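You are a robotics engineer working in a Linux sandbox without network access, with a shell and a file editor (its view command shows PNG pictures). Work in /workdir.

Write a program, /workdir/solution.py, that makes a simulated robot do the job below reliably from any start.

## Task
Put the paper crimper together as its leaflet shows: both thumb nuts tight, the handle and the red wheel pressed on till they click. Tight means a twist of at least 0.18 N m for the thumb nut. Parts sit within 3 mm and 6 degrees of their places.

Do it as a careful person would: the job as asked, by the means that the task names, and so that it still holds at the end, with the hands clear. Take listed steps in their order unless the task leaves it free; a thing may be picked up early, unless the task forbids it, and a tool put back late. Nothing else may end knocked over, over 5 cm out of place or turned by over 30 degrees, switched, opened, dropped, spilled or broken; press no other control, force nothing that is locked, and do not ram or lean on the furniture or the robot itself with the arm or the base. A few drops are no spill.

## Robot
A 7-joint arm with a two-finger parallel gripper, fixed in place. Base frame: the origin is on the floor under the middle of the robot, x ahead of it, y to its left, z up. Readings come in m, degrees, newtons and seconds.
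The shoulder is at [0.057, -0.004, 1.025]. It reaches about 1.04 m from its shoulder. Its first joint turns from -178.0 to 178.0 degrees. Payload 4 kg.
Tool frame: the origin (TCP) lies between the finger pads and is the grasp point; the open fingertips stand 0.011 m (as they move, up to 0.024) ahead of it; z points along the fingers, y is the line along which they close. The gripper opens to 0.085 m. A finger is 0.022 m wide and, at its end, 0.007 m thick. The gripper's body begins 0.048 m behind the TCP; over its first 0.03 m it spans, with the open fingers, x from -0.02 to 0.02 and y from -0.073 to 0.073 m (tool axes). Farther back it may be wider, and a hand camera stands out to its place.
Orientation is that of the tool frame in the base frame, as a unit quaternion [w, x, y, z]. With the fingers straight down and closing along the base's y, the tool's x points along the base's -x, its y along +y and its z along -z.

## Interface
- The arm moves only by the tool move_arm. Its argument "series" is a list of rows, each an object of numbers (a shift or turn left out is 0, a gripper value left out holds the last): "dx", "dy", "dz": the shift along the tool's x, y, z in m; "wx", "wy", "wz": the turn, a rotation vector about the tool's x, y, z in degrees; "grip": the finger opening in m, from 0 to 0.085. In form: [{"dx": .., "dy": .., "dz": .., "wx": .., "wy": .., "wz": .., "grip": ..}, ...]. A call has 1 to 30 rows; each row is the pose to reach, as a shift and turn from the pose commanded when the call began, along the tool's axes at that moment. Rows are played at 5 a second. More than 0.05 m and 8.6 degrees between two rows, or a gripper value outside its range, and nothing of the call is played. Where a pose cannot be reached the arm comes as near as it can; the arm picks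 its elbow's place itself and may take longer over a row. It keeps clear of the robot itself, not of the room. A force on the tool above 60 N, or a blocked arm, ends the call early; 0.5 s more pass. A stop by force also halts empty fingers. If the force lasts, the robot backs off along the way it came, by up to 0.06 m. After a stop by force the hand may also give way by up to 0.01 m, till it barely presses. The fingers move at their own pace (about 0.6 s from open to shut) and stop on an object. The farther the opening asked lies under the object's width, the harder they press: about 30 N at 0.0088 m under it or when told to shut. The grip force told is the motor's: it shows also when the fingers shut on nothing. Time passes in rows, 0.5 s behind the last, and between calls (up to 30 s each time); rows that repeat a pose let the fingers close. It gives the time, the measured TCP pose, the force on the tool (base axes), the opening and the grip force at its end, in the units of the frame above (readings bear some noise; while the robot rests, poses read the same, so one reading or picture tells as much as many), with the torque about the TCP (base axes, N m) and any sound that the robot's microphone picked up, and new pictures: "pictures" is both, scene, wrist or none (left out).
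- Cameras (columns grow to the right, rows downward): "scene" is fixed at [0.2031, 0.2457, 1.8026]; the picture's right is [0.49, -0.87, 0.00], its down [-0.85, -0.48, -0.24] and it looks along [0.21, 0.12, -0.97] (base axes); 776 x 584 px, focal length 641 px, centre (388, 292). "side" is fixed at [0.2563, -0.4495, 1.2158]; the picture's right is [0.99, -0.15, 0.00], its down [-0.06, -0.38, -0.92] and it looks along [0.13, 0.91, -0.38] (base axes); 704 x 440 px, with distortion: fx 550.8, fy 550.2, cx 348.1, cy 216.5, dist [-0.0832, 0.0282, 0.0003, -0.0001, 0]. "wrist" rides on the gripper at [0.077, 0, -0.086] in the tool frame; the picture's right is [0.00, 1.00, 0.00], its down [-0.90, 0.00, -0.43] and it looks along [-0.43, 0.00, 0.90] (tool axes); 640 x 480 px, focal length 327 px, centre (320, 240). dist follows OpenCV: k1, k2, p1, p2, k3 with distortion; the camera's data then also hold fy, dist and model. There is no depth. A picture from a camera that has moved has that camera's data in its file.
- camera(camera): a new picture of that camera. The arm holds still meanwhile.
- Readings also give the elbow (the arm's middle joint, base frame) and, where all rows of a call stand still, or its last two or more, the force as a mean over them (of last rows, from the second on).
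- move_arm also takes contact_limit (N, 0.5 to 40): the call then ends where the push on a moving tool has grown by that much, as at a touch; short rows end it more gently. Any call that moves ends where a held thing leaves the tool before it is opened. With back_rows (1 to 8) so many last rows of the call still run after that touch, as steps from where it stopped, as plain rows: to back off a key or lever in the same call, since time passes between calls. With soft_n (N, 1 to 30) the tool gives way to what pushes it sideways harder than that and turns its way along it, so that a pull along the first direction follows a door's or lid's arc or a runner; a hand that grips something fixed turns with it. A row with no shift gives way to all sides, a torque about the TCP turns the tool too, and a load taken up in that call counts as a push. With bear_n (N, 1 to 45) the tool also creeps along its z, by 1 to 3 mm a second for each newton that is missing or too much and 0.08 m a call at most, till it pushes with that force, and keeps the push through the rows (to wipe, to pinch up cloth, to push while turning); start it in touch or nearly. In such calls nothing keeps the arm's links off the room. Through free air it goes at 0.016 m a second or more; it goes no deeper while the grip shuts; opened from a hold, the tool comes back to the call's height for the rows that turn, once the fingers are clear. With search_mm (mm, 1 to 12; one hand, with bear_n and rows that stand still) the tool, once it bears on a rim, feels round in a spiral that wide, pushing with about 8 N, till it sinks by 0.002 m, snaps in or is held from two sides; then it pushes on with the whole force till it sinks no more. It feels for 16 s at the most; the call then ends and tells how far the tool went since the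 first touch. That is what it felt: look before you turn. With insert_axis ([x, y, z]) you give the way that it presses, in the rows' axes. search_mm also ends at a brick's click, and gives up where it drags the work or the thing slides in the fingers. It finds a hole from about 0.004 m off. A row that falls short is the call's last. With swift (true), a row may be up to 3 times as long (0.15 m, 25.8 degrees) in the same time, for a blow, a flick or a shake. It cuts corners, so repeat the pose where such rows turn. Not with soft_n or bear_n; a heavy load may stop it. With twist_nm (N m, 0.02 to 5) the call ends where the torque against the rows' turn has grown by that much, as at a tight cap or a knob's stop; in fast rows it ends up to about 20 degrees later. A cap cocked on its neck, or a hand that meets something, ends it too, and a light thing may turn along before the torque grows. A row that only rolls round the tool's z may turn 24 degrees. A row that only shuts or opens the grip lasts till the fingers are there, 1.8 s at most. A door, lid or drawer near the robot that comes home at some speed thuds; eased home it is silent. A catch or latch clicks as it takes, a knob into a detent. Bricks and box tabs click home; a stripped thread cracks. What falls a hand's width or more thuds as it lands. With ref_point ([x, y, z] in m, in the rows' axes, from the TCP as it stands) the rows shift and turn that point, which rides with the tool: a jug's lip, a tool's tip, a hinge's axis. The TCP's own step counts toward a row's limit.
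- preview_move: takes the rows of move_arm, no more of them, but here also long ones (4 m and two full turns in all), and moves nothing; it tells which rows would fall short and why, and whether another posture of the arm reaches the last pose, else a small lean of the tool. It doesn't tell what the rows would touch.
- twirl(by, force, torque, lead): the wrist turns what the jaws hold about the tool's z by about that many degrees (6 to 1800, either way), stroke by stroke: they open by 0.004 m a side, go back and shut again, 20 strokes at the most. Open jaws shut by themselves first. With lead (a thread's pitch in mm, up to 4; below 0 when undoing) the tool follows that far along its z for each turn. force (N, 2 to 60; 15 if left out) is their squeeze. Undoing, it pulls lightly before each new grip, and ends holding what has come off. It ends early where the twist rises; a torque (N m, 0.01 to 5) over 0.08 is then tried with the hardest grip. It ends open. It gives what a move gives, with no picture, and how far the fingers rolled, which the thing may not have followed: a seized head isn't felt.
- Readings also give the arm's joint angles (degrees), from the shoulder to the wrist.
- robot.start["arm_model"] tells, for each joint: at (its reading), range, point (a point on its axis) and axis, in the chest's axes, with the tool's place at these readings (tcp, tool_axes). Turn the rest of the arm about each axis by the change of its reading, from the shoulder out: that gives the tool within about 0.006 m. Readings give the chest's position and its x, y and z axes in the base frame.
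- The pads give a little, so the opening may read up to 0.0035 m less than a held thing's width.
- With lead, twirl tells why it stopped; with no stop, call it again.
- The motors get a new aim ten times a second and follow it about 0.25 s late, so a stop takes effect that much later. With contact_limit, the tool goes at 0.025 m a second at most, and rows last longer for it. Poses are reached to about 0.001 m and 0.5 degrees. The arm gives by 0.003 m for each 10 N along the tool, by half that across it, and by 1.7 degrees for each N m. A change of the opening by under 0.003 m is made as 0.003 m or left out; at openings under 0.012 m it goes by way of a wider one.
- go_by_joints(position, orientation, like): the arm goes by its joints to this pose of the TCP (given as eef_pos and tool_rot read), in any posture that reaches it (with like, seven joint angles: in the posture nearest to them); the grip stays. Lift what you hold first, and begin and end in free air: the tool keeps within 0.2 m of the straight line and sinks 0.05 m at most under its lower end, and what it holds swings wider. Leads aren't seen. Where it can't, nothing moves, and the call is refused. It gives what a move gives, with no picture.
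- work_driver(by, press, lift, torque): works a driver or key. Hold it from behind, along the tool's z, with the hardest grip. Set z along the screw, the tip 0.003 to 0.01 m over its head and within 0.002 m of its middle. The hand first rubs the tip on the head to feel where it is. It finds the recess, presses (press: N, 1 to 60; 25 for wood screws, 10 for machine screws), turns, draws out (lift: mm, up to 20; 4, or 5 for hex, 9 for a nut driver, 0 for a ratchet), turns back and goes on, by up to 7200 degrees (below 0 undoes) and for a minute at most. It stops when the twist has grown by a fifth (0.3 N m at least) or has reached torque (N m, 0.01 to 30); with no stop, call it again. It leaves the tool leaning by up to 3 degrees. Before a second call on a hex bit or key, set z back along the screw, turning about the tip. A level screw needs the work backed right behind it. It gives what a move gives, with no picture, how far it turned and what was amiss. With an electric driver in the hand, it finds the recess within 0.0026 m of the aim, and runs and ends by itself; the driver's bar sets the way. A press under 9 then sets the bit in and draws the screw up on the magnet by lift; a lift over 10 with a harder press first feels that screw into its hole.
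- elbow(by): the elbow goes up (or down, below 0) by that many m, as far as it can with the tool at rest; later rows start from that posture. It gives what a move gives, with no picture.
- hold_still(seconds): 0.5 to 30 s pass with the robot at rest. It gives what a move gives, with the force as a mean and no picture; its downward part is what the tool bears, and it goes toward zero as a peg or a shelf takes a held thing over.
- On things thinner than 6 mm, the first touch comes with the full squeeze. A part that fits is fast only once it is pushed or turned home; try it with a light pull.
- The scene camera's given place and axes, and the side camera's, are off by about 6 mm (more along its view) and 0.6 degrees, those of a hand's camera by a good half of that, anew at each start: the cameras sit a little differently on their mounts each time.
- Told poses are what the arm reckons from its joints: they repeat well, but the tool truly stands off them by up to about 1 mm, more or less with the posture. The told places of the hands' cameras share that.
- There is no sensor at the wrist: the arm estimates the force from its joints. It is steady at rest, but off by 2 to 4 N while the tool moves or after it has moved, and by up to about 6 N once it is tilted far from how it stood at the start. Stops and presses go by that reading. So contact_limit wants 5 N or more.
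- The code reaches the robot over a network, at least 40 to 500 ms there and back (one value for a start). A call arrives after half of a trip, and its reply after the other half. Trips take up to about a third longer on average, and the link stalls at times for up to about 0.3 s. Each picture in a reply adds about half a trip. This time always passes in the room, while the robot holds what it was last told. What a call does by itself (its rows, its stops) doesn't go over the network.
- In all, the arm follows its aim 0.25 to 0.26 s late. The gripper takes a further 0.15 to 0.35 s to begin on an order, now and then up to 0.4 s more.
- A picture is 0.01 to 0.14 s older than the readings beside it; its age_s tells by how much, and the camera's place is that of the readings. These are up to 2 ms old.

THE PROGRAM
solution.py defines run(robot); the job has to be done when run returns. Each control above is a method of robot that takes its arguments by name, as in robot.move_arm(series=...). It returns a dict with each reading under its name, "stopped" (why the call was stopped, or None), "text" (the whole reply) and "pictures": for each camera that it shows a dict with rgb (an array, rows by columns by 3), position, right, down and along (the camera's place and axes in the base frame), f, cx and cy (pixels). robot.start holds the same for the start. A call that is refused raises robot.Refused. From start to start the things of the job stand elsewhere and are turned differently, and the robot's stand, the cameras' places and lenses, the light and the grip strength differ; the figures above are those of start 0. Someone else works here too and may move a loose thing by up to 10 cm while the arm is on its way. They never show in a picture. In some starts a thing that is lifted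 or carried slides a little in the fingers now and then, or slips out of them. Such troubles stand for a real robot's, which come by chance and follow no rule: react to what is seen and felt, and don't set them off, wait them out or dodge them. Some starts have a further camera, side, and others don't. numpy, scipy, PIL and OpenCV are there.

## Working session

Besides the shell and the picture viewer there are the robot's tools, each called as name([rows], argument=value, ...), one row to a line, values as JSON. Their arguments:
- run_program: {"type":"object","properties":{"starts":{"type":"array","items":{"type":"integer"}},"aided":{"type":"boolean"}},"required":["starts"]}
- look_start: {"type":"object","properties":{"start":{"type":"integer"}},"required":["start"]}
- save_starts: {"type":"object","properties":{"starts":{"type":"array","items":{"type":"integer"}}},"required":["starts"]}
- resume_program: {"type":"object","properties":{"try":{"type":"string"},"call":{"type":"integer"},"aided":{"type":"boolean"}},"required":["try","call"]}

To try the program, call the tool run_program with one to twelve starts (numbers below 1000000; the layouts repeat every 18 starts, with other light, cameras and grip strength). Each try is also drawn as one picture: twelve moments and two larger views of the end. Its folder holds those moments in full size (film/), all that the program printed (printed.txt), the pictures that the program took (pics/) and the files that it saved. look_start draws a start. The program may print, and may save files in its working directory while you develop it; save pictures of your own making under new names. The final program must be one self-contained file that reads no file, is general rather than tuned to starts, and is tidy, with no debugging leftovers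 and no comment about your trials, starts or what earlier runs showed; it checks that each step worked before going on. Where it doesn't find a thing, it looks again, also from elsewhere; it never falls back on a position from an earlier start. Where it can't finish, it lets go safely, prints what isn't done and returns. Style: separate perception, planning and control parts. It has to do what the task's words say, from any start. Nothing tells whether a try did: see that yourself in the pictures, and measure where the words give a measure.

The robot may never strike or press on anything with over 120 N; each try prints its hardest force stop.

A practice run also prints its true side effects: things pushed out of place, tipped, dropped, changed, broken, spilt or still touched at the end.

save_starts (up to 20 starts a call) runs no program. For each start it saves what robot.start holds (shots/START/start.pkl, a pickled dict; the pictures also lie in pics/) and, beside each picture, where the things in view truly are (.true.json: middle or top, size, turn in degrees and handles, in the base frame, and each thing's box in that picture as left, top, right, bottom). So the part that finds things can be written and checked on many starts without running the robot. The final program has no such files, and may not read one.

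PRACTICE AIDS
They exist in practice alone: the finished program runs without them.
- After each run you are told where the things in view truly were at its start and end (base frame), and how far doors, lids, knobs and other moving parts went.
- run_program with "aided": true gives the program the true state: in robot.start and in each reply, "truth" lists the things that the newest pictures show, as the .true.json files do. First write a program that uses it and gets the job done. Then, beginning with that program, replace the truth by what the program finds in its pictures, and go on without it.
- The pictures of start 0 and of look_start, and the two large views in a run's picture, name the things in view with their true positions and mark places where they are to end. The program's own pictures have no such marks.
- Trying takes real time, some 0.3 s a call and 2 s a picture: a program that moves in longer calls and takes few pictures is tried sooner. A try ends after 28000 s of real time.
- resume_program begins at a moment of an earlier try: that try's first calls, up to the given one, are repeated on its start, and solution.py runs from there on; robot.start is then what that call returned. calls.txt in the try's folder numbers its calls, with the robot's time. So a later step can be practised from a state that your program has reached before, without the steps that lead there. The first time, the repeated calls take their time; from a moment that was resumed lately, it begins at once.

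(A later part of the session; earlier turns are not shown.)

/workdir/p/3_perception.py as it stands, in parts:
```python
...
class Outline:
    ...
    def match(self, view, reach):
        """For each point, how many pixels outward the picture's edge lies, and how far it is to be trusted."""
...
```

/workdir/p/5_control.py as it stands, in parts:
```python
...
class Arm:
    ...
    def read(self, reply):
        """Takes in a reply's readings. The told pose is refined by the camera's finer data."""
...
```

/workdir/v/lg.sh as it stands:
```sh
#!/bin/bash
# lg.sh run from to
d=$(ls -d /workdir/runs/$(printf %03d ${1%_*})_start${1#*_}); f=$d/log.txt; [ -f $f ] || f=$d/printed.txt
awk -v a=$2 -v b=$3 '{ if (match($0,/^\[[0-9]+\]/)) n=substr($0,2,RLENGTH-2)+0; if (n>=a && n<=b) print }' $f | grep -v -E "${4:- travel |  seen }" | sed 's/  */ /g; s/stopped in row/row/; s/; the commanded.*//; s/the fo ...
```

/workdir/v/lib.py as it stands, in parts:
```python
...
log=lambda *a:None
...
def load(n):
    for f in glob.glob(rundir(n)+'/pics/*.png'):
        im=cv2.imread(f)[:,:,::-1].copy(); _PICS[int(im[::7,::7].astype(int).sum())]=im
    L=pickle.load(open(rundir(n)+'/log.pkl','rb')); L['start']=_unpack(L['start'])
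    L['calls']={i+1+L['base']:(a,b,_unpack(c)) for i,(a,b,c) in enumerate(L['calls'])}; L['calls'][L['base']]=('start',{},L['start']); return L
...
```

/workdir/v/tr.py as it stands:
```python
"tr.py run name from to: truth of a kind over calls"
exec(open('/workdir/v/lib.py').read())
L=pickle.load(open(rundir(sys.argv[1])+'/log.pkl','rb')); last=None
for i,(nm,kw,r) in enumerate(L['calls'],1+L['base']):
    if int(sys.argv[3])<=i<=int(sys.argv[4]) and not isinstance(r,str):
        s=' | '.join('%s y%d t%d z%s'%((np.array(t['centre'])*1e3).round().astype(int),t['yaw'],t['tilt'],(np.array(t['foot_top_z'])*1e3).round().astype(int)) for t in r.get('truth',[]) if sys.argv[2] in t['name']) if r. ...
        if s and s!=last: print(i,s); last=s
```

run_program(starts=[1,6,7,8,11,12,13,14,15,16,17,3], aided=true)

```text
start 1: the program ran to its end; ended at 1644 s after 285 calls; force stops 0; side effects: none; picture: runs/010_start1/film.png
truly, at the start (base frame, m): fluted roller middle [0.162, 0.658, 0.762], turned -114.0 degrees; rubber roller middle [0.195, 0.72, 0.762], turned -107.0 degrees; bridge plate middle [0.106, 0.581, 0.76], turned -36.0 degrees; feed table middle [0.588, 0.331, 0.753], turned -45.0 degrees; bearing block middle [0.356, 0.326, 0.75], turned 143.0 degrees; bearing block middle [0.391, 0.277, 0.75], turned 57.0 degrees; feed table middle [0.533, 0.276, 0.753], turned -45.0 degrees; bearing block middle [0.517, 0.211, 0.754], turned 180.0 degrees; bearing block middle [0.451, 0.175, 0.754], turned -45.0 degrees; thumb nut middle [0.496, 0.164, 0.752], turned -155.0 degrees; thumb nut middle [0.524, 0.086, 0.752], turned -127.0 degrees; carrying handle middle [0.588, 0.136, 0.751], turned 21.0 degrees; turning wheel middle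 [0.636, 0.221, 0.757], turned 116.0 degrees; crimper frame middle [0.375, 0.46, 0.804], turned -45.0 degrees; roller tray middle [0.147, 0.637, 0.751], turned -36.0 degrees
truly, at the end (base frame, m): fluted roller middle [0.382, 0.452, 0.782], turned -135.0 degrees; rubber roller middle [0.376, 0.459, 0.818], turned -135.0 degrees; bridge plate middle [0.375, 0.46, 0.856], turned -45.0 degrees; feed table middle [0.342, 0.427, 0.803], turned -45.0 degrees; bearing block middle [0.427, 0.407, 0.836], turned -45.0 degrees; bearing block middle [0.323, 0.512, 0.8], turned 135.0 degrees; feed table middle [0.408, 0.494, 0.803], turned -45.0 degrees; bearing block middle [0.427, 0.407, 0.8], turned 135.0 degrees; bearing block middle [0.322, 0.512, 0.836], turned -45.0 degrees; thumb nut middle [0.31, 0.499, 0.863], turned -153.0 degrees; thumb nut middle [0.44, 0.42, 0.863], turned -142.0 degrees; carrying handle middle [0.375, 0.46, 0.873], turned -45.0 degrees; turning wheel middle [0.445, 0.389, 0.782], turned 45.0 degrees; crimper frame middle [0.375, 0.46, 0.804], turned -45.0 degrees; crimper leaflet middle [0.536, 0.651, 0.873], turned -40.0 degrees; roller tray middle [0.147, 0.637, 0.751], turned -36.0 degrees
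fluted roller: it wasn't found
back feed table: the feed table left the fingers
front feed table: the feed table left the fingers
lower right bearing block: it isn't between the fingers
rubber roller: it doesn't sit right
upper left bearing block: it can't be gripped
upper right bearing block: it can't be gripped
upper right bearing block: the bearing block left the fingers
The crimper is put together.

start 6: the program ran to its end; ended at 840 s after 164 calls; force stops 0; side effects: none; picture: runs/010_start6/film.png
truly, at the start (base frame, m): fluted roller middle [0.071, 0.658, 0.762], turned -131.0 degrees; rubber roller middle [0.121, 0.708, 0.762], turned -124.0 degrees; bridge plate middle [-0.005, 0.601, 0.76], turned -53.0 degrees; feed table middle [0.471, 0.349, 0.753], turned -42.0 degrees; bearing block middle [0.297, 0.326, 0.75], turned 52.0 degrees; bearing block middle [0.251, 0.349, 0.75], turned -112.0 degrees; feed table middle [0.419, 0.29, 0.753], turned -42.0 degrees; bearing block middle [0.381, 0.228, 0.754], turned -42.0 degrees; bearing block middle [0.332, 0.182, 0.754], turned 150.0 degrees; thumb nut middle [0.376, 0.171, 0.752], turned 139.0 degrees; thumb nut middle [0.448, 0.07, 0.752], turned 126.0 degrees; carrying handle middle [0.491, 0.149, 0.751], turned 29.0 degrees; turning wheel middle [0.544, 0.23, 0.757], turned -42.0 degrees; crimper frame middle [0.269, 0.495, 0.804], turned -45.0 degrees; roller tray middle [0.051, 0.643, 0.751], turned -53.0 degrees; crimper leaflet middle [0.38, 0.703, 0.873], turned -44.0 degrees
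truly, at the end (base frame, m): fluted roller middle [0.276, 0.488, 0.782], turned -135.0 degrees; rubber roller middle [0.268, 0.496, 0.818], turned -135.0 degrees; bridge plate middle [0.269, 0.496, 0.856], turned -45.0 degrees; feed table middle [0.236, 0.462, 0.803], turned -45.0 degrees; bearing block middle [0.216, 0.548, 0.8], turned -45.0 degrees; bearing block middle [0.216, 0.548, 0.836], turned -45.0 degrees; feed table middle [0.302, 0.529, 0.803], turned -45.0 degrees; bearing block middle [0.321, 0.443, 0.8], turned -45.0 degrees; bearing block middle [0.321, 0.443, 0.836], turned 135.0 degrees; thumb nut middle [0.204, 0.535, 0.863], turned 155.0 degrees; thumb nut middle [0.334, 0.455, 0.863], turned 113.0 degrees; carrying handle middle [0.269, 0.496, 0.873], turned -45.0 degrees; turning wheel middle [0.338, 0.425, 0.782], turned 45.0 degrees; crimper frame middle [0.269, 0.495, 0.804], turned -45.0 degrees; crimper leaflet middle [0.38, 0.703, 0.873], turned -44.0 degrees; roller tray middle [0.051, 0.643, 0.751], turned -53.0 degrees
The crimper is put together.

start 7: the program ran to its end; ended at 996 s after 191 calls; force stops 0; side effects: none; picture: runs/010_start7/film.png
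truly, at the start (base frame, m): fluted roller middle [0.142, 0.716, 0.762], turned -118.0 degrees; rubber roller middle [0.179, 0.776, 0.762], turned -111.0 degrees; bridge plate middle [0.081, 0.643, 0.76], turned -40.0 degrees; feed table middle [0.591, 0.398, 0.753], turned -48.0 degrees; bearing block middle [0.466, 0.292, 0.754], turned 136.0 degrees; bearing block middle [0.353, 0.39, 0.75], turned 27.0 degrees; feed table middle [0.534, 0.346, 0.753], turned -48.0 degrees; bearing block middle [0.514, 0.27, 0.754], turned 41.0 degrees; bearing block middle [0.384, 0.292, 0.754], turned 141.0 degrees; thumb nut middle [0.482, 0.179, 0.752], turned -164.0 degrees; thumb nut middle [0.54, 0.157, 0.752], turned -48.0 degrees; carrying handle middle [0.597, 0.206, 0.751], turned -59.0 degrees; turning wheel middle [0.651, 0.273, 0.757], turned -48.0 degrees; crimper frame middle [0.375, 0.53, 0.804], turned -45.0 degrees; roller tray middle [0.126, 0.696, 0.751], turned -40.0 degrees
truly, at the end (base frame, m): fluted roller middle [0.381, 0.524, 0.782], turned 45.0 degrees; rubber roller middle [0.375, 0.53, 0.818], turned -135.0 degrees; bridge plate middle [0.375, 0.53, 0.856], turned -45.0 degrees; feed table middle [0.341, 0.497, 0.803], turned -45.0 degrees; bearing block middle [0.322, 0.583, 0.836], turned 135.0 degrees; bearing block middle [0.427, 0.478, 0.836], turned -45.0 degrees; feed table middle [0.408, 0.564, 0.803], turned -45.0 degrees; bearing block middle [0.322, 0.583, 0.8], turned 135.0 degrees; bearing block middle [0.427, 0.478, 0.8], turned 135.0 degrees; thumb nut middle [0.44, 0.491, 0.863], turned 177.0 degrees; thumb nut middle [0.31, 0.57, 0.863], turned -31.0 degrees; carrying handle middle [0.375, 0.53, 0.873], turned -45.0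 degrees; turning wheel middle [0.444, 0.461, 0.782], turned 45.0 degrees; crimper frame middle [0.375, 0.53, 0.804], turned -45.0 degrees; crimper leaflet middle [0.505, 0.726, 0.873], turned -46.0 degrees; roller tray middle [0.126, 0.696, 0.751], turned -40.0 degrees
upper right bearing block: it can't be gripped
The crimper is put together.

start 8: the program ran to its end; ended at 1041 s after 200 calls; force stops 0; side effects: none; picture: runs/010_start8/film.png
truly, at the start (base frame, m): fluted roller middle [0.098, 0.699, 0.762], turned -126.0 degrees; rubber roller middle [0.144, 0.753, 0.762], turned -119.0 degrees; bridge plate middle [0.027, 0.635, 0.76], turned -48.0 degrees; feed table middle [0.517, 0.392, 0.753], turned -42.0 degrees; bearing block middle [0.364, 0.274, 0.754], turned 33.0 degrees; bearing block middle [0.29, 0.382, 0.75], turned 140.0 degrees; feed table middle [0.453, 0.345, 0.753], turned -19.0 degrees; bearing block middle [0.426, 0.272, 0.754], turned -42.0 degrees; bearing block middle [0.388, 0.23, 0.754], turned -42.0 degrees; thumb nut middle [0.589, 0.21, 0.752], turned -153.0 degrees; thumb nut middle [0.44, 0.163, 0.752], turned 3.0 degrees; carrying handle middle [0.507, 0.183, 0.751], turned -43.0 degrees; turning wheel middle [0.553, 0.271, 0.757], turned -66.0 degrees; fittings tray middle [0.493, 0.279, 0.746], turned -42.0 degrees; crimper frame middle [0.304, 0.53, 0.804], turned -45.0 degrees
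truly, at the end (base frame, m): fluted roller middle [0.311, 0.524, 0.782], turned 46.0 degrees; rubber roller middle [0.305, 0.53, 0.818], turned -134.0 degrees; bridge plate middle [0.305, 0.531, 0.856], turned -44.0 degrees; feed table middle [0.273, 0.496, 0.803], turned -44.0 degrees; bearing block middle [0.252, 0.582, 0.8], turned -44.0 degrees; bearing block middle [0.358, 0.478, 0.836], turned -44.0 degrees; feed table middle [0.338, 0.564, 0.803], turned -44.0 degrees; bearing block middle [0.358, 0.478, 0.8], turned -45.0 degrees; bearing block middle [0.252, 0.582, 0.836], turned -44.0 degrees; thumb nut middle [0.37, 0.491, 0.863], turned -86.0 degrees; thumb nut middle [0.239, 0.569, 0.863], turned 4.0 degrees; carrying handle middle [0.305, 0.531, 0.873], turned 136.0 degrees; turning wheel middle [0.374, 0.462, 0.782], turned 46.0 degrees; crimper frame middle [0.305, 0.53, 0.804], turned -44.0 degrees; crimper leaflet middle [0.447, 0.725, 0.873], turned -49.0 degrees; roller tray middle [0.079, 0.681, 0.751], turned -48.0 degrees
upper right bearing block: it wasn't found
upper right bearing block: it isn't between the fingers
The crimper is put together.

start 11: the program ran to its end; ended at 1129 s after 232 calls; force stops 0; side effects: none; picture: runs/010_start11/film.png
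truly, at the start (base frame, m): fluted roller middle [0.283, 0.677, 0.762], turned -135.0 degrees; rubber roller middle [0.336, 0.723, 0.762], turned -128.0 degrees; bridge plate middle [0.203, 0.625, 0.76], turned -57.0 degrees; feed table middle [0.689, 0.365, 0.753], turned -48.0 degrees; bearing block middle [0.52, 0.28, 0.754], turned 67.0 degrees; bearing block middle [0.473, 0.334, 0.75], turned 110.0 degrees; feed table middle [0.631, 0.313, 0.753], turned -48.0 degrees; bearing block middle [0.587, 0.255, 0.754], turned -48.0 degrees; bearing block middle [0.529, 0.213, 0.754], turned -82.0 degrees; thumb nut middle [0.584, 0.145, 0.752], turned 53.0 degrees; thumb nut middle [0.659, 0.094, 0.752], turned -53.0 degrees; carrying handle middle [0.668, 0.202, 0.751], turned 55.0 degrees; turning wheel middle [0.749, 0.24, 0.757], turned -48.0 degrees; fittings tray middle [0.654, 0.255, 0.746], turned -48.0 degrees
truly, at the end (base frame, m): fluted roller middle [0.487, 0.488, 0.782], turned 45.0 degrees; rubber roller middle [0.482, 0.495, 0.818], turned -135.0 degrees; bridge plate middle [0.481, 0.494, 0.856], turned -45.0 degrees; feed table middle [0.448, 0.462, 0.803], turned -45.0 degrees; bearing block middle [0.428, 0.547, 0.8], turned 136.0 degrees; bearing block middle [0.533, 0.443, 0.836], turned 135.0 degrees; feed table middle [0.514, 0.529, 0.803], turned -45.0 degrees; bearing block middle [0.533, 0.443, 0.8], turned -45.0 degrees; bearing block middle [0.428, 0.547, 0.836], turned -45.0 degrees; thumb nut middle [0.416, 0.535, 0.863], turned 35.0 degrees; thumb nut middle [0.546, 0.455, 0.863], turned 13.0 degrees; carrying handle middle [0.481, 0.494, 0.875], turned 135.0 degrees; turning wheel middle [0.55, 0.426, 0.782], turned -135.0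 degrees; crimper frame middle [0.481, 0.495, 0.804], turned -45.0 degrees; crimper leaflet middle [0.614, 0.72, 0.873], turned -43.0 degrees; roller tray middle [0.262, 0.663, 0.751], turned -57.0 degrees
rubber roller: it doesn't sit right
rubber roller: it doesn't sit right
rubber roller: it doesn't sit right
upper right bearing block: it can't be gripped
The crimper is put together.

start 12: the program ran to its end; ended at 1329 s after 241 calls; force stops 0; side effects: none; picture: runs/010_start12/film.png
truly, at the start (base frame, m): fluted roller middle [0.311, 0.648, 0.762], turned -166.0 degrees; rubber roller middle [0.355, 0.703, 0.762], turned -159.0 degrees; bridge plate middle [0.275, 0.525, 0.76], turned -61.0 degrees; feed table middle [0.731, 0.333, 0.753], turned -44.0 degrees; bearing block middle [0.476, 0.302, 0.75], turned 172.0 degrees; bearing block middle [0.558, 0.212, 0.754], turned -44.0 degrees; feed table middle [0.677, 0.276, 0.753], turned -44.0 degrees; bearing block middle [0.637, 0.215, 0.754], turned -44.0 degrees; bearing block middle [0.598, 0.174, 0.754], turned -44.0 degrees; thumb nut middle [0.656, 0.119, 0.752], turned -114.0 degrees; thumb nut middle [0.732, 0.071, 0.752], turned -33.0 degrees; carrying handle middle [0.767, 0.175, 0.751], turned -43.0 degrees; turning wheel middle [0.719, 0.148, 0.757], turned 19.0 degrees; fittings tray middle [0.704, 0.22, 0.746], turned -44.0 degrees; crimper frame middle [0.516, 0.46, 0.804], turned -45.0 degrees
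truly, at the end (base frame, m): fluted roller middle [0.524, 0.452, 0.782], turned -135.0 degrees; rubber roller middle [0.516, 0.46, 0.818], turned -135.0 degrees; bridge plate middle [0.517, 0.46, 0.856], turned -45.0 degrees; feed table middle [0.483, 0.427, 0.803], turned -45.0 degrees; bearing block middle [0.568, 0.408, 0.836], turned 135.0 degrees; bearing block middle [0.464, 0.512, 0.8], turned -45.0 degrees; feed table middle [0.55, 0.493, 0.803], turned -45.0 degrees; bearing block middle [0.568, 0.407, 0.8], turned -45.0 degrees; bearing block middle [0.464, 0.512, 0.836], turned -45.0 degrees; thumb nut middle [0.451, 0.499, 0.863], turned -116.0 degrees; thumb nut middle [0.581, 0.42, 0.863], turned 20.0 degrees; carrying handle middle [0.517, 0.46, 0.873], turned 135.0 degrees; turning wheel middle [0.586, 0.39, 0.782], turned -135.0 degrees; crimper frame middle [0.516, 0.46, 0.804], turned -45.0 degrees; crimper leaflet middle [0.687, 0.654, 0.873], turned -48.0 degrees; roller tray middle [0.292, 0.631, 0.751], turned -47.0 degrees
fluted roller: it wasn't found
front feed table: it isn't between the fingers
front feed table: the feed table left the fingers
upper right bearing block: it can't be gripped
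The crimper is put together.

start 13: the program ran to its end; ended at 1137 s after 196 calls; force stops 0; side effects: none; picture: runs/010_start13/film.png
truly, at the start (base frame, m): fluted roller middle [0.175, 0.644, 0.762], turned -125.0 degrees; rubber roller middle [0.22, 0.699, 0.762], turned -119.0 degrees; bridge plate middle [0.105, 0.58, 0.76], turned -48.0 degrees; feed table middle [0.573, 0.322, 0.753], turned 132.0 degrees; bearing block middle [0.406, 0.293, 0.75], turned 177.0 degrees; bearing block middle [0.358, 0.268, 0.75], turned -76.0 degrees; feed table middle [0.524, 0.25, 0.753], turned -41.0 degrees; bearing block middle [0.507, 0.165, 0.754], turned -54.0 degrees; bearing block middle [0.45, 0.144, 0.754], turned -41.0 degrees; thumb nut middle [0.532, 0.088, 0.752], turned 15.0 degrees; thumb nut middle [0.565, 0.031, 0.752], turned 159.0 degrees; carrying handle middle [0.58, 0.134, 0.762], turned -41.0 degrees; turning wheel middle [0.617, 0.187, 0.757], turned 60.0 degrees; crimper frame middle [0.375, 0.46, 0.804], turned -45.0 degrees; roller tray middle [0.156, 0.628, 0.751], turned -48.0 degrees
truly, at the end (base frame, m): fluted roller middle [0.381, 0.453, 0.782], turned -135.0 degrees; rubber roller middle [0.375, 0.46, 0.818], turned -135.0 degrees; bridge plate middle [0.375, 0.46, 0.856], turned -45.0 degrees; feed table middle [0.342, 0.427, 0.803], turned 135.0 degrees; bearing block middle [0.427, 0.407, 0.836], turned -45.0 degrees; bearing block middle [0.322, 0.512, 0.8], turned -45.0 degrees; feed table middle [0.408, 0.493, 0.803], turned -45.0 degrees; bearing block middle [0.427, 0.407, 0.8], turned -45.0 degrees; bearing block middle [0.322, 0.512, 0.836], turned -45.0 degrees; thumb nut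 middle [0.31, 0.499, 0.863], turned 37.0 degrees; thumb nut middle [0.44, 0.42, 0.863], turned -179.0 degrees; carrying handle middle [0.375, 0.46, 0.873], turned -45.0 degrees; turning wheel middle [0.444, 0.391, 0.782], turned -135.0 degrees; crimper frame middle [0.375, 0.46, 0.804], turned -45.0 degrees; crimper leaflet middle [0.5, 0.68, 0.873], turned -50.0 degrees; roller tray middle [0.156, 0.627, 0.751], turned -48.0 degrees
fluted roller: it wasn't found
front feed table: it isn't between the fingers
The crimper is put together.

start 14: the program ran to its end; ended at 940 s after 185 calls; force stops 0; side effects: none; picture: runs/010_start14/film.png
truly, at the start (base frame, m): fluted roller middle [0.171, 0.695, 0.762], turned -116.0 degrees; rubber roller middle [0.212, 0.753, 0.762], turned -110.0 degrees; bridge plate middle [0.106, 0.653, 0.76], turned -35.0 degrees; feed table middle [0.588, 0.402, 0.753], turned -45.0 degrees; bearing block middle [0.454, 0.351, 0.754], turned -7.0 degrees; bearing block middle [0.366, 0.358, 0.75], turned 11.0 degrees; feed table middle [0.533, 0.346, 0.753], turned -45.0 degrees; bearing block middle [0.491, 0.286, 0.754], turned -45.0 degrees; bearing block middle [0.451, 0.246, 0.754], turned -45.0 degrees; thumb nut middle [0.583, 0.153, 0.752], turned 157.0 degrees; thumb nut middle [0.548, 0.119, 0.752], turned -35.0 degrees; carrying handle middle [0.612, 0.219, 0.751], turned 89.0 degrees; turning wheel middle [0.654, 0.279, 0.757], turned -45.0 degrees; fittings tray middle [0.559, 0.29, 0.746], turned -45.0 degrees; folded cream t-shirt middle [0.891, 0.177, 0.771], turned -44.0 degrees
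truly, at the end (base frame, m): fluted roller middle [0.382, 0.523, 0.782], turned 46.0 degrees; rubber roller middle [0.375, 0.53, 0.818], turned -134.0 degrees; bridge plate middle [0.376, 0.53, 0.856], turned -44.0 degrees; feed table middle [0.342, 0.496, 0.803], turned -44.0 degrees; bearing block middle [0.428, 0.479, 0.836], turned 136.0 degrees; bearing block middle [0.322, 0.581, 0.8], turned -44.0 degrees; feed table middle [0.408, 0.564, 0.803], turned -44.0 degrees; bearing block middle [0.429, 0.479, 0.8], turned -44.0 degrees; bearing block middle [0.322, 0.581, 0.836], turned -44.0 degrees; thumb nut middle [0.309, 0.568, 0.863], turned -120.0 degrees; thumb nut middle [0.441, 0.492, 0.863], turned -32.0 degrees; carrying handle middle [0.376, 0.53, 0.873], turned -44.0 degrees; turning wheel middle [0.446, 0.462, 0.782], turned -134.0 degrees; crimper frame middle [0.375, 0.53, 0.804], turned -44.0 degrees; crimper leaflet middle [0.472, 0.741, 0.873], turned -46.0 degrees; roller tray middle [0.152, 0.677, 0.751], turned -44.0 degrees
lower right bearing block: it isn't between the fingers
The crimper is put together.

start 15: the program ran to its end; ended at 1165 s after 194 calls; force stops 0; side effects: none; picture: runs/010_start15/film.png
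truly, at the start (base frame, m): fluted roller middle [0.103, 0.655, 0.762], turned -133.0 degrees; rubber roller middle [0.144, 0.712, 0.762], turned -126.0 degrees; bridge plate middle [0.052, 0.577, 0.76], turned 119.0 degrees; feed table middle [0.534, 0.317, 0.753], turned -45.0 degrees; bearing block middle [0.384, 0.253, 0.754], turned 1.0 degrees; bearing block middle [0.357, 0.314, 0.75], turned 28.0 degrees; feed table middle [0.479, 0.262, 0.753], turned -45.0 degrees; bearing block middle [0.437, 0.201, 0.754], turned -45.0 degrees; bearing block middle [0.397, 0.161, 0.754], turned -45.0 degrees; thumb nut middle [0.448, 0.12, 0.752], turned -45.0 degrees; thumb nut middle [0.495, 0.073, 0.752], turned -45.0 degrees; carrying handle middle [0.526, 0.141, 0.762], turned -45.0 degrees; turning wheel middle [0.562, 0.177, 0.757], turned 25.0 degrees; fittings tray middle [0.504, 0.205, 0.746], turned -45.0 degrees; folded cream t-shirt middle [0.82, 0.106, 0.771], turned -44.0 degrees; folded cream t-shirt middle [0.824, 0.116, 0.75], turned -46.0 degrees
truly, at the end (base frame, m): fluted roller middle [0.31, 0.453, 0.782], turned -135.0 degrees; rubber roller middle [0.303, 0.46, 0.818], turned -135.0 degrees; bridge plate middle [0.305, 0.459, 0.856], turned 135.0 degrees; feed table middle [0.271, 0.427, 0.803], turned 135.0 degrees; bearing block middle [0.356, 0.407, 0.836], turned -46.0 degrees; bearing block middle [0.252, 0.512, 0.8], turned 135.0 degrees; feed table middle [0.338, 0.493, 0.803], turned -45.0 degrees; bearing block middle [0.357, 0.407, 0.8], turned -45.0 degrees; bearing block middle [0.252, 0.512, 0.836], turned -45.0 degrees; thumb nut middle [0.239, 0.499, 0.863], turned -13.0 degrees; thumb nut middle [0.369, 0.42, 0.863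], turned -25.0 degrees; carrying handle middle [0.305, 0.459, 0.873], turned -45.0 degrees; turning wheel middle [0.373, 0.39, 0.782], turned -135.0 degrees; crimper frame middle [0.304, 0.46, 0.804], turned -45.0 degrees; crimper leaflet middle [0.444, 0.681, 0.873], turned -40.0 degrees; roller tray middle [0.085, 0.637, 0.751], turned -44.0 degrees
fluted roller: it wasn't found
lower left bearing block: it isn't between the fingers
The crimper is put together.

start 16: the program ran to its end; ended at 1140 s after 200 calls; force stops 0; side effects: none; picture: runs/010_start16/film.png
truly, at the start (base frame, m): fluted roller middle [0.081, 0.639, 0.762], turned -130.0 degrees; rubber roller middle [0.131, 0.689, 0.762], turned -124.0 degrees; bridge plate middle [0.006, 0.581, 0.76], turned -53.0 degrees; feed table middle [0.52, 0.317, 0.753], turned -41.0 degrees; bearing block middle [0.252, 0.342, 0.75], turned -143.0 degrees; bearing block middle [0.275, 0.304, 0.75], turned 117.0 degrees; feed table middle [0.468, 0.258, 0.753], turned -41.0 degrees; bearing block middle [0.48, 0.134, 0.754], turned -125.0 degrees; bearing block middle [0.411, 0.152, 0.754], turned 65.0 degrees; thumb nut middle [0.441, 0.087, 0.752], turned 117.0 degrees; thumb nut middle [0.524, 0.053, 0.752], turned -174.0 degrees; carrying handle middle [0.522, 0.141, 0.762], turned -41.0 degrees; turning wheel middle [0.573, 0.199, 0.757], turned -68.0 degrees; fittings tray middle [0.497, 0.203, 0.746], turned -41.0 degrees
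truly, at the end (base frame, m): fluted roller middle [0.311, 0.452, 0.782], turned -135.0 degrees; rubber roller middle [0.305, 0.459, 0.818], turned -135.0 degrees; bridge plate middle [0.303, 0.46, 0.856], turned -45.0 degrees; feed table middle [0.271, 0.427, 0.803], turned 135.0 degrees; bearing block middle [0.356, 0.407, 0.836], turned -45.0 degrees; bearing block middle [0.356, 0.407, 0.8], turned 135.0 degrees; feed table middle [0.338, 0.493, 0.803], turned -45.0 degrees; bearing block middle [0.252, 0.512, 0.836], turned 135.0 degrees; bearing block middle [0.252, 0.512, 0.8], turned 135.0 degrees; thumb nut middle [0.369, 0.42, 0.863], turned 92.0 degrees; thumb nut middle [0.239, 0.5, 0.863], turned -90.0 degrees; carrying handle middle [0.303, 0.46, 0.873], turned -45.0 degrees; turning wheel middle [0.374, 0.39, 0.782], turned 45.0 degrees; crimper frame middle [0.304, 0.46, 0.804], turned -45.0 degrees; crimper leaflet middle [0.46, 0.62, 0.873], turned -46.0 degrees; roller tray middle [0.061, 0.624, 0.751], turned -53.0 degrees
fluted roller: it wasn't found
The crimper is put together.

start 17: the program ran to its end; ended at 873 s after 178 calls; force stops 0; side effects: none; picture: runs/010_start17/film.png
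truly, at the start (base frame, m): fluted roller middle [0.185, 0.538, 0.762], turned -105.0 degrees; rubber roller middle [0.22, 0.599, 0.762], turned -97.0 degrees; bridge plate middle [0.1, 0.445, 0.76], turned 166.0 degrees; feed table middle [0.626, 0.214, 0.753], turned -48.0 degrees; bearing block middle [0.503, 0.118, 0.754], turned -60.0 degrees; bearing block middle [0.383, 0.181, 0.75], turned -23.0 degrees; feed table middle [0.568, 0.162, 0.753], turned -48.0 degrees; bearing block middle [0.65, 0.124, 0.754], turned -39.0 degrees; bearing block middle [0.637, -0.009, 0.754], turned -128.0 degrees; thumb nut middle [0.519, 0.037, 0.752], turned 31.0 degrees; thumb nut middle [0.574, -0.027, 0.752], turned -48.0 degrees; carrying handle middle [0.614, 0.048, 0.751], turned 66.0 degrees; turning wheel middle [0.685, 0.089, 0.757], turned -48.0 degrees; fittings tray middle [0.591, 0.104, 0.746], turned -48.0 degrees
truly, at the end (base frame, m): fluted roller middle [0.417, 0.346, 0.782], turned -135.0 degrees; rubber roller middle [0.409, 0.354, 0.818], turned 45.0 degrees; bridge plate middle [0.411, 0.353, 0.856], turned 135.0 degrees; feed table middle [0.377, 0.32, 0.803], turned 135.0 degrees; bearing block middle [0.358, 0.406, 0.8], turned -45.0 degrees; bearing block middle [0.358, 0.406, 0.836], turned 135.0 degrees; feed table middle [0.443, 0.387, 0.803], turned -46.0 degrees; bearing block middle [0.463, 0.301, 0.836], turned 135.0 degrees; bearing block middle [0.462, 0.301, 0.8], turned -45.0 degrees; thumb nut middle [0.345, 0.393, 0.863], turned 45.0 degrees; thumb nut middle [0.475, 0.314, 0.863], turned -33.0 degrees; carrying handle middle [0.411, 0.353, 0.873], turned -45.0 degrees; turning wheel middle [0.48, 0.284, 0.782], turned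 45.0 degrees; crimper frame middle [0.41, 0.353, 0.804], turned -45.0 degrees; crimper leaflet middle [0.53, 0.578, 0.873], turned -41.0 degrees; roller tray middle [0.169, 0.518, 0.751], turned -38.0 degrees
The crimper is put together.

start 3: the program ran to its end; ended at 882 s after 175 calls; force stops 0; side effects: none; picture: runs/010_start3/film.png
truly, at the start (base frame, m): fluted roller middle [0.46, 0.255, 0.762], turned -166.0 degrees; rubber roller middle [0.53, 0.267, 0.762], turned -159.0 degrees; bridge plate middle [0.365, 0.252, 0.76], turned -88.0 degrees; feed table middle [0.55, -0.232, 0.753], turned -90.0 degrees; bearing block middle [0.4, -0.19, 0.754], turned -90.0 degrees; bearing block middle [0.358, -0.19, 0.754], turned -94.0 degrees; feed table middle [0.472, -0.232, 0.753], turned -90.0 degrees; bearing block middle [0.421, -0.288, 0.754], turned 78.0 degrees; bearing block middle [0.343, -0.245, 0.754], turned -90.0 degrees; thumb nut middle [0.35, -0.31, 0.752], turned -90.0 degrees; thumb nut middle [0.295, -0.14, 0.748], turned -127.0 degrees; carrying handle middle [0.373, -0.363, 0.751], turned 28.0 degrees; turning wheel middle [0.51, -0.365, 0.757], turned -90.0 degrees; fittings tray middle [0.45, -0.29, 0.746], turned -90.0 degrees
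truly, at the end (base frame, m): fluted roller middle [0.49, 0.001, 0.782], turned 180.0 degrees; rubber roller middle [0.49, 0.011, 0.818], turned 0.0 degrees; bridge plate middle [0.491, 0.01, 0.856], turned -90.0 degrees; feed table middle [0.443, 0.01, 0.803], turned 90.0 degrees; bearing block middle [0.49, 0.085, 0.8], turned -90.0 degrees; bearing block middle [0.49, -0.064, 0.836], turned -91.0 degrees; feed table middle [0.537, 0.01, 0.803], turned -90.0 degrees; bearing block middle [0.49, -0.064, 0.8], turned 90.0 degrees; bearing block middle [0.49, 0.084, 0.836], turned -90.0 degrees; thumb nut middle [0.472, 0.084, 0.863], turned -61.0 degrees; thumb nut middle [0.508, -0.064, 0.863], turned -136.0 degrees; carrying handle middle [0.491, 0.01, 0.873], turned 90.0 degrees; turning wheel middle [0.489, -0.088, 0.782], turned 180.0 degrees; crimper frame middle [0.49, 0.01, 0.804], turned -90.0 degrees; crimper leaflet middle [0.713, 0.001, 0.873], turned -89.0 degrees; roller tray middle [0.435, 0.254, 0.751], turned -88.0 degrees
fluted roller: it wasn't found
The crimper is put together.
```

```bash
cd /workdir; cp -r p p_run10; grep -n "=====" runs/010_start11/log.txt | cut -c1-50 | tail -8; v/lg.sh 10_11 200 222; for s in 1 6 7 8 11 12 13 14 15 16 17 3; do echo -n "$s: "; grep -E "heard" runs/010_start$s/log.txt | sed 's/ *! *//; s/heard: //' | paste -sd' ' | cut -c1-200; done
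```

```text
319:[164] ===== right thumb nut 767.7 [52.3, 54.6,
326:[169] ===== right thumb nut held 781.3 [15.9, 
343:[182] ===== carrying handle 985.2 [42.8, 59.4,
350:[187] ===== carrying handle held 1004.0 [21.3,
358:[195] ===== carrying handle held 1028.1 [33.8,
367:[203] ===== carrying handle held 1051.1 [16.3,
388:[217] ===== red wheel 1090.1 [46.1, 53.5, -8.3
395:[223] ===== red wheel held 1107.9 [-22.8, 79.2
[201] down [ 0.39 -0.04 0.53] [-0.04 0.18 0.37] 0.9236
[201] both [-0.02 0.18 0.52]
[202] closed 0.0701 34.1 [-0.2 -0.2 -0.6]
[203] ===== carrying handle held 1051.1 [16.3, 54.8, -17.9, 65.0, 16.6, 62.1, 55.2]
[204] load carrying handle [ 0.49 -0.12 0.26] slide [-0.23 -0.07 0.34] [-0.19 0.13 -0.27] q [0.76 0.88 0.88]
[204] align [481.33 495.65 740.47] -45.0309 0.8583 [ -0.41 0.38 -13.75] 0.1561 [-0.9 -0.7 0.5]
[205] load carrying handle [ 0.49 -0.12 0.26] slide [-0.19 -0.05 0.31] [-0.14 0.21 -0.24] q [0.76 0.86 0.87]
[205] align [481.77 495.66 740.16] -45.1083 0.8144 [-0.67 -0.16 -0.8 ] 0.1713 [-0.2 -0.5 -0.5]
[206] STOP move_arm row 10: touch
[206] enter 5.1985 [-0.4 -1.2 -1.4]
[207] grope [0.0024, 0.0016, -0.0013] [-2.9 7.1 6.9]
[207] entered 4.3454 [ 1.97 1.46 -0. ]
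[208] press 0.003 [ 0. 0. -0.1] [-0.7 -1. 3.8] 0.0704
[209] press 0.006 [ 0.1 0.1 -0.2] [-1.6 -2.3 7.5] 0.0704
[210] press 0.009 [ 0.2 0.2 -0.3] [-2.1 -3.7 11.4] 0.0704
[211] press 0.012 [ 0.2 0.2 -0.4] [-2.8 -3.4 15.1] 0.0704
[212] press 0.015 [ 0.5 0.7 -2.2] [-3.2 -5.4 16.4] 0.0704
[213] press 0.018 [ 0.8 0.6 -4.5] [-1.6 -4.1 16.2] 0.0707
[214] press 0.021 [ 0.8 0.6 -4.6] [-2.6 -5.5 20. ] 0.0707
[215] ! heard: snap
[215] press 0.024 [ 0.3 1. -5.6] [-3.3 -6.3 22.4] 0.0707
[217] ! heard: pop
[217] seated 0.9292 7.0857 [-0.1 -0.49 3.27]
[217] ===== red wheel 1090.1 [46.1, 53.5, -8.3, 47.8, 7.3, 78.2, -2.9]
[217] grasp 5.6007 True False lean 59.9966 30.0001 0.047
[218] hover turning wheel [748.98 240.03 757. ] 0.9336 0.0005 0.058 0
[220] down [-0.11 0.22 -0.29] [-0.16 0.57 0.08] 0.9205
[220] both [-0.12 0.03 1.09]
[222] closed 0.0477 33.6 [0.2 0.8 1. ]
1: [270]snap [281]snap
6: [149]snap [160]snap
7: [176]snap [187]snap
8: [184]snap [196]snap
11: [215]snap [217]pop [228]snap
12: [226]snap [237]snap
13: [181]snap [192]snap
14: [168]snap [181]snap
15: [179]snap [190]snap
16: [184]snap [196]snap
17: [163]snap [174]snap
3: [158]snap [171]snap
```

```bash
cd /workdir; v/lg.sh 10_13 0 22 " travel |seen (feed|bear|thumb|carr|turn|bri)" | head -24;  v/lg.sh 10_11 74 112 | head -50
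```

```text
[6] frame [374.92 460.81 739.84] -44.9418 mount [-3.26 0.25 7.6 1.05 -7.68 0.22] 0.8427
[6] seen roller tray [156.91 630.75 751.1 ] -48 [-0. 0. 1.] 0.62
[6] seen fittings tray [554.52 194.54 745.71] -41 [ 0. -0. 1.] 0.41
[6] seen rubber roller [219.5 700.44 761.98] 132 [-0. -0. 1.] 0.87
[6] ===== fluted roller 24.8 [32.8, 32.0, 9.8, 70.2, -5.5, 77.9, 96.4]
[6] SETBACK it wasn't found [ 532.22 247.12 1006.25]
[6] ===== fluted roller setback 24.8 [32.8, 32.0, 9.8, 70.2, -5.5, 77.9, 96.4]
[12] frame [375. 460.81 739.91] -44.9395 mount [-3.26 0.25 7.6 1.04 -7.68 0.21] 0.8517
[12] seen roller tray [154.76 628.98 751.52] -48 [-0. 0. 1.] 0.66
[12] seen fittings tray [554.06 197.86 745.97] -41 [-0. 0. 1.] 0.62
[12] seen rubber roller [219.34 700.56 762. ] 132 [-0. -0. 1.] 0.88
[14] guide 0.0228 [-0.08 0.06 0.09]
[16] inspect [574.94 313.73 747. ] 312.0
[18] flat [10.4 0. 0. ] 0.0 [0. 0. 1.] 0.0
[18] askew [10.4 0. 0. ] 0.0 [0. 0. 1.] 0.0
[18] inspect [526.89 243.09 747. ] 318.0
[20] flat [10.4 0. 0. ] 0.0 [0. 0. 1.] 0.0
[20] askew [10.4 0. 0. ] 0.0 [0. 0. 1.] 0.0
[20] inspect [560.33 331.74 747. ] 132.0
[22] flat [10.4 0. 0. ] 0.0 [0. 0. 1.] 0.0
[22] askew [10.4 0. 0. ] 0.0 [0. 0. 1.] 0.0
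[75] down [1.07 0.61 0.51] [-0.54 0.47 -0.35] 0.6952
[75] both [-0.07 -0.1 -1.53]
[77] closed 0.0355 33.7 [ 0. -0.6 -0.5]
[77] ===== rubber roller held 267.0 [45.6, 58.9, -13.3, 52.3, 14.6, 70.5, 77.7]
[78] enter 0.954 [-0.6 -1. 1.9]
[78] load rubber roller [-0.08 -0.15 0.1 ] slide [ 1.29 0.02 -2.14] [-0.01 1.4 -0.03] q [0.71 0.63 0.77]
[78] entered 2.2712 [0.13 0.13 0.95]
[79] seated 0.9003 4.6812 [-0.13 0.44 2.79]
[81] seated 0.8383 3.7659 [0.05 0.24 1.09]
[81] SETBACK it doesn't sit right [486.96 478.74 945.57]
[81] ===== rubber roller setback 279.8 [45.0, 51.8, -9.2, 44.3, 7.2, 84.3, 58.1]
[87] frame [481.13 494.69 739.81] -45.144 mount [ 2.81 -3.21 -3.15 -4.04 0.24 3.5 ] 0.7795
[89] guide 0.7978 [ 0.33 -0.08 0.56]
[89] ===== rubber roller 328.0 [46.2, 51.3, -5.3, 44.7, 4.1, 83.9, 59.4]
[89] grasp 0.4395 True True lean 1.5666 0.0 0.035
[90] hover rubber roller [481.96 494.35 818.62] 0.7753 0.0006 1.2745 3
[92] down [-0.42 0.36 -0.78] [-0.34 0.12 -0.09] 0.7049
[92] both [-0.37 0.23 0.17]
[93] closed 0.0355 34.1 [ 1.3 -0.4 -0.2]
[93] ===== rubber roller held 337.9 [45.6, 58.3, -10.2, 52.7, 9.4, 69.7, 80.7]
[94] enter 0.556 [ 1.2 -0.7 1.7]
[94] load rubber roller [-0.23 -0.12 -0.93] slide [ 0.02 0.02 -0.05] [0. 0.03 0.05] q [0.75 0.73 0.74]
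[94] entered 0.9576 [ 0.62 -0.16 0.56]
[95] seated 0.8715 4.8393 [-0.12 0.31 2.85]
[97] seated 0.8486 3.6268 [0.21 0.16 1.22]
[97] SETBACK it doesn't sit right [487.39 478.01 946.88]
[97] ===== rubber roller setback 350.3 [46.9, 51.3, -3.7, 44.5, 3.1, 84.1, 60.0]
[103] frame [481.41 494.94 739.88] -45.106 mount [ 2.89 -3.22 -3.28 -4.1 0.23 3.48] 0.8086
[105] guide 0.8608 [-0.01 -0.04 0.75]
[105] ===== rubber roller 398.5 [47.5, 51.4, -1.5, 44.3, 1.0, 84.3, 61.3]
[105] grasp 0.4396 True True lean 1.7429 0.0 0.035
[106] hover rubber roller [481.36 494.91 818.72] 0.8256 0.0002 0.2915 3
[108] down [0.07 0.63 0.57] [ 0.84 -1.03 -0.93] 0.5517
[108] both [ 0.03 -0.33 0.51]
[109] closed 0.0355 34.2 [-0.4 -1.8 -1.2]
[109] ===== rubber roller held 408.2 [48.3, 57.8, -4.6, 52.8, 5.6, 69.5, 83.0]
[110] enter 0.9772 [-2.1 -3.4 1.5]
[110] load rubber roller [-0.61 -0.12 0.26] slide [ 0.08 -0.03 -0.11] [-0. 0.1 0. ] q [0.75 0.77 0.8 ]
[110] entered 1.3743 [ 0.2 -0.19 0.98]
[111] seated 0.806 2.9319 [0.25 0.22 2.03]
[111] ===== upper left bearing block 411.8 [48.5, 55.5, -4.8, 49.7, 5.7, 74.9, 82.5]
[111] grasp 1.0861 True False lean 0.0091 0.1084 0.0196
[112] hover bearing block [528.59 213.65 754.04] 0.8628 0.0007 1.186 0
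```

```bash
cd /workdir; cat > v/stat.py <<'E'
"stat.py run key: a log key's lines by seat"
import sys,glob,re,collections
D=collections.defaultdict(list)
for d in sorted(glob.glob('/workdir/runs/%03d_start*'%int(sys.argv[1]))):
    seat=None
    for l in open(d+'/log.txt'):
        m=re.match(r'\[(\d+)\] ===== (.*?)( held| setback)? [\d.]+ \[',l)
        if m: seat=re.sub('(left|right|back|front) ','',m[2])
        m=re.match(r'\[(\d+)\] %s (.*)'%sys.argv[2],l)
        if m: D[seat].append((d.split('start')[1],m[1],[float(x) for x in re.findall(r'-?\d+\.?\d*(?:e-?\d+)?',m[2])]))
cols=[int(c) for c in sys.argv[3].split(',')]; n=int(sys.argv[4]) if len(sys.argv)>4 else 6; sg=-1 if n>0 else 1
for s,r in D.items():
    r.sort(key=lambda e:sg*e[2][cols[0]])
    print('%-20s n%d med %.2f |'%(s,len(r),r[len(r)//2][2][cols[0]]),' '.join('%s@%s:%s'%(a,b,'/'.join('%.2g'%v[c] for c in cols)) for a,b,v in r[:abs(n)]))
E
python3 v/stat.py 10 seated 1,0,4; echo; python3 v/stat.py 10 seated 0 -4; echo; python3 v/stat.py 10 enter 0 6; python3 v/tr.py 10_11 handle 201 218; python3 v/tr.py 10_11 bridge 204 205
```

```text
fluted roller        n13 med 1.28 | 12@51:3.2/0.9/1.7 8@18:2.3/0.79/0.34 11@17:1.6/0.85/0.34 12@53:1.5/0.88/0.38 1@48:1.4/0.86/0.35 13@49:1.3/0.83/0.32
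feed table           n24 med 0.71 | 14@35:1.5/0.95/0.67 16@65:1.2/0.98/-0.99 13@58:1.2/0.95/-0.43 8@36:1/0.92/0.13 17@27:1/0.96/-0.09 1@71:0.97/0.96/-0.31
lower bearing block  n24 med 1.30 | 17@49:2.9/0.98/-2.1 14@44:2.8/0.77/1.9 17@58:2.3/0.85/1.8 15@86:1.9/0.76/1.7 1@103:1.9/0.73/1.4 15@95:1.7/0.91/0.73
rubber roller        n19 med 2.50 | 11@95:4.8/0.87/2.9 11@79:4.7/0.9/2.8 1@132:4.4/0.85/2.5 11@62:4.2/0.86/2.6 11@64:3.9/0.82/1.4 11@81:3.8/0.84/1.1
upper bearing block  n24 med 1.21 | 12@134:2.4/0.82/1.5 8@117:2.3/0.8/1.6 7@91:1.9/0.79/-1 14@83:1.6/0.85/1.1 17@98:1.6/0.86/-0.78 6@73:1.5/0.87/-0.14
bridge plate         n12 med 1.23 | 3@101:2/0.96/1.4 17@107:1.6/0.92/0.85 8@126:1.5/0.95/1 12@161:1.4/0.95/0.75 15@131:1.4/0.95/0.85 11@147:1.4/0.92/0.89
thumb nut            n24 med 0.81 | 15@148:2/0.79/1.4 16@169:1.9/0.81/-1.6 7@117:1.8/0.8/-0.38 8@144:1.6/0.82/0.38 6@110:1.6/0.79/0.37 3@137:1.4/0.77/0.11
carrying handle      n12 med 0.84 | 11@217:7.1/0.93/3.3 8@186:1.6/0.94/0.5 3@160:1.5/1/1.4 16@186:1.1/0.99/-0.29 14@170:0.94/0.99/0.36 15@181:0.85/1/0.4
red wheel            n12 med 1.16 | 11@230:4.6/0.8/0.36 14@183:3.6/0.74/0.45 13@194:1.7/0.82/-0.03 1@283:1.2/0.83/0.17 7@189:1.2/0.79/-0.13 17@176:1.2/0.87/-0.16

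fluted roller        n13 med 0.85 | 15@48:0.75 7@18:0.78 14@17:0.79 8@18:0.79
feed table           n24 med 0.97 | 12@95:0.89 8@36:0.92 13@78:0.93 7@36:0.94
lower bearing block  n24 med 0.76 | 8@47:0.59 11@44:0.62 12@115:0.63 13@96:0.71
rubber roller        n19 med 0.84 | 14@74:0.76 1@134:0.8 13@105:0.8 11@111:0.81
upper bearing block  n24 med 0.81 | 7@74:0.7 11@138:0.78 14@93:0.78 16@122:0.78
bridge plate         n12 med 0.95 | 7@100:0.88 13@133:0.9 1@214:0.9 11@147:0.92
thumb nut            n24 med 0.80 | 12@178:0.72 14@120:0.76 8@161:0.76 3@137:0.77
carrying handle      n12 med 0.99 | 11@217:0.93 8@186:0.94 16@186:0.99 17@165:0.99
red wheel            n12 med 0.83 | 14@183:0.74 7@189:0.79 11@230:0.8 15@192:0.8

fluted roller        n12 med 0.65 | 14@14:9.3 8@15:8.5 7@15:7.6 16@46:2.6 12@50:1.1 1@47:0.65
feed table           n25 med 0.04 | 17@39:1.5 12@94:0.7 6@24:0.42 8@35:0.41 7@35:0.37 14@34:0.34
lower bearing block  n24 med -0.97 | 14@63:51 12@113:49 7@44:49 12@103:23 3@54:-0.16 1@102:-0.38
rubber roller        n15 med 1.20 | 17@67:33 6@61:6.9 1@131:2 8@65:2 7@63:1.6 12@124:1.2
upper bearing block  n24 med -0.97 | 17@96:14 14@91:14 8@115:13 12@150:13 1@204:1.2 16@121:0.43
bridge plate         n12 med 0.99 | 11@146:1.3 3@100:1.2 14@101:1.1 8@125:1.1 13@132:1 15@130:1
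thumb nut            n24 med 0.39 | 17@132:7.1 1@239:6.6 7@135:6.4 16@140:5.6 16@159:5.6 6@100:5.2
carrying handle      n12 med -0.66 | 7@169:5.5 11@206:5.2 8@177:-0.15 15@173:-0.19 1@265:-0.25 6@143:-0.39
red wheel            n12 med -0.87 | 15@189:-0.14 16@195:-0.25 12@236:-0.3 14@180:-0.64 8@195:-0.67 11@226:-0.7
201 [619 255 762] y180 t0 z[744 780]
202 [620 255 762] y180 t0 z[744 780]
204 [482 495 901] y135 t1 z[882 919]
205 [482 495 887] y135 t1 z[869 906]
217 [483 494 877] y135 t6 z[856 898]
218 [481 494 875] y135 t0 z[857 893]
204 [481 494 856] y-45 t0 z[847 864]
```

```bash
cd /workdir; cat > v/t13.py <<'E'
"grope outcomes in the tool frame"
exec(open('/workdir/v/lib.py').read())
import re
for d in sorted(glob.glob('/workdir/runs/%03d_start*'%int(sys.argv[1]))):
    L=pickle.load(open(d+'/log.pkl','rb')); lines=open(d+'/log.txt').read().split('\n')
    for k,l in enumerate(lines):
        m=re.match(r'\[(\d+)\] ===== (.*?) [\d.]+ \[',l)
        if m: seat=m[2]
        m=re.match(r'\[(\d+)\] grope (.*) \[(.*)\]$',l)
        if m:
            i=int(m[1]); r=L['calls'][i-1-L['base']][2]; w,x,y,z=r['tool_rot']; R=Rotation.from_quat([x,y,z,w]).as_matrix()
            e=[q for q in lines[k:k+4] if ' entered ' in q]
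            if not e: print(d[-7:],i,seat,'-'); continue
            off=np.array(e[0].split('[')[2].strip(']').split(),float)
            print(d.split('start')[1],i,seat[:22],'stop',lines[k-1].split()[2][:4] if 'enter' in lines[k-1] else '', 'misfit',e[0].split()[2][:4],'off(tool)',(off@R).round(1),'F',(np.array(m[3].split(),float)@R).round(0),'q7',round(r['joint angles'][6]))
E
python3 v/t13.py 10 | sed 's/  */ /g'
```

```text
1 240 right thumb nut held stop misfit 0.79 off(tool) [-0.6 -0.5 -0.2] F [-1. -0. 2.] q7 -8
11 207 carrying handle held stop 5.19 misfit 4.34 off(tool) [2.4 0.5 0.1] F [ 3. -7. -7.] q7 -6
12 104 lower left bearing blo stop misfit 0.97 off(tool) [-0.6 -0. 0.7] F [-2. 2. 1.] q7 1
12 114 lower right bearing bl stop misfit 1.22 off(tool) [-1.3 0.8 -0.1] F [-1. 1. -1.] q7 16
12 151 upper right bearing bl stop misfit 1.20 off(tool) [-1.1 -0. 0.6] F [-1. 1. -2.] q7 13
14 15 fluted roller held stop 9.34 misfit 3.55 off(tool) [ 0.4 0. -1.4] F [ 2. -1. -3.] q7 75
14 64 lower right bearing bl stop misfit 0.98 off(tool) [-1.1 0.1 -0. ] F [ 1. -1. 0.] q7 -8
14 92 upper right bearing bl stop misfit 0.44 off(tool) [-0. -0.3 0.3] F [ 0. 0. -0.] q7 -6
16 141 left thumb nut held stop misfit 0.83 off(tool) [-0.4 0.3 0. ] F [-1. 1. -0.] q7 -18
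16 160 right thumb nut held stop misfit 2.01 off(tool) [-2. -0.6 0. ] F [ 1. -1. -1.] q7 1
17 68 rubber roller held stop misfit 2.80 off(tool) [ 0.3 -1.4 -1.7] F [1. 2. 3.] q7 67
17 97 upper right bearing bl stop misfit 2.00 off(tool) [-2. 0.5 0.4] F [ 2. -2. -0.] q7 1
17 133 right thumb nut held stop misfit 1.52 off(tool) [-1.6 0.1 -0. ] F [ 3. -1. -1.] q7 5
6 62 rubber roller held stop misfit 0.77 off(tool) [ 0.2 -0.3 -0. ] F [ 0. -1. 4.] q7 74
6 101 left thumb nut held stop 5.18 misfit 1.08 off(tool) [-1.3 -0.3 -0. ] F [ 1. -0. -7.] q7 13
7 16 fluted roller held stop misfit 2.57 off(tool) [ 1. -0.7 -2. ] F [ 0. -1. 2.] q7 97
7 45 lower left bearing blo stop misfit 0.96 off(tool) [-0.7 -0.4 0.5] F [-1. -0. -2.] q7 -4
7 136 right thumb nut held stop misfit 1.15 off(tool) [-0.8 -0.6 0. ] F [-1. -0. -0.] q7 -10
7 170 carrying handle held stop misfit 1.45 off(tool) [-1. 0.7 -0. ] F [ 1. -0. -0.] q7 -16
8 16 fluted roller held stop 8.51 misfit 2.59 off(tool) [ 0.6 -0.2 -0.4] F [ 0. 3. -2.] q7 84
8 116 upper right bearing bl stop 13.4 misfit 0.79 off(tool) [-0.5 0.7 -0. ] F [ 1. -1. -7.] q7 2
```

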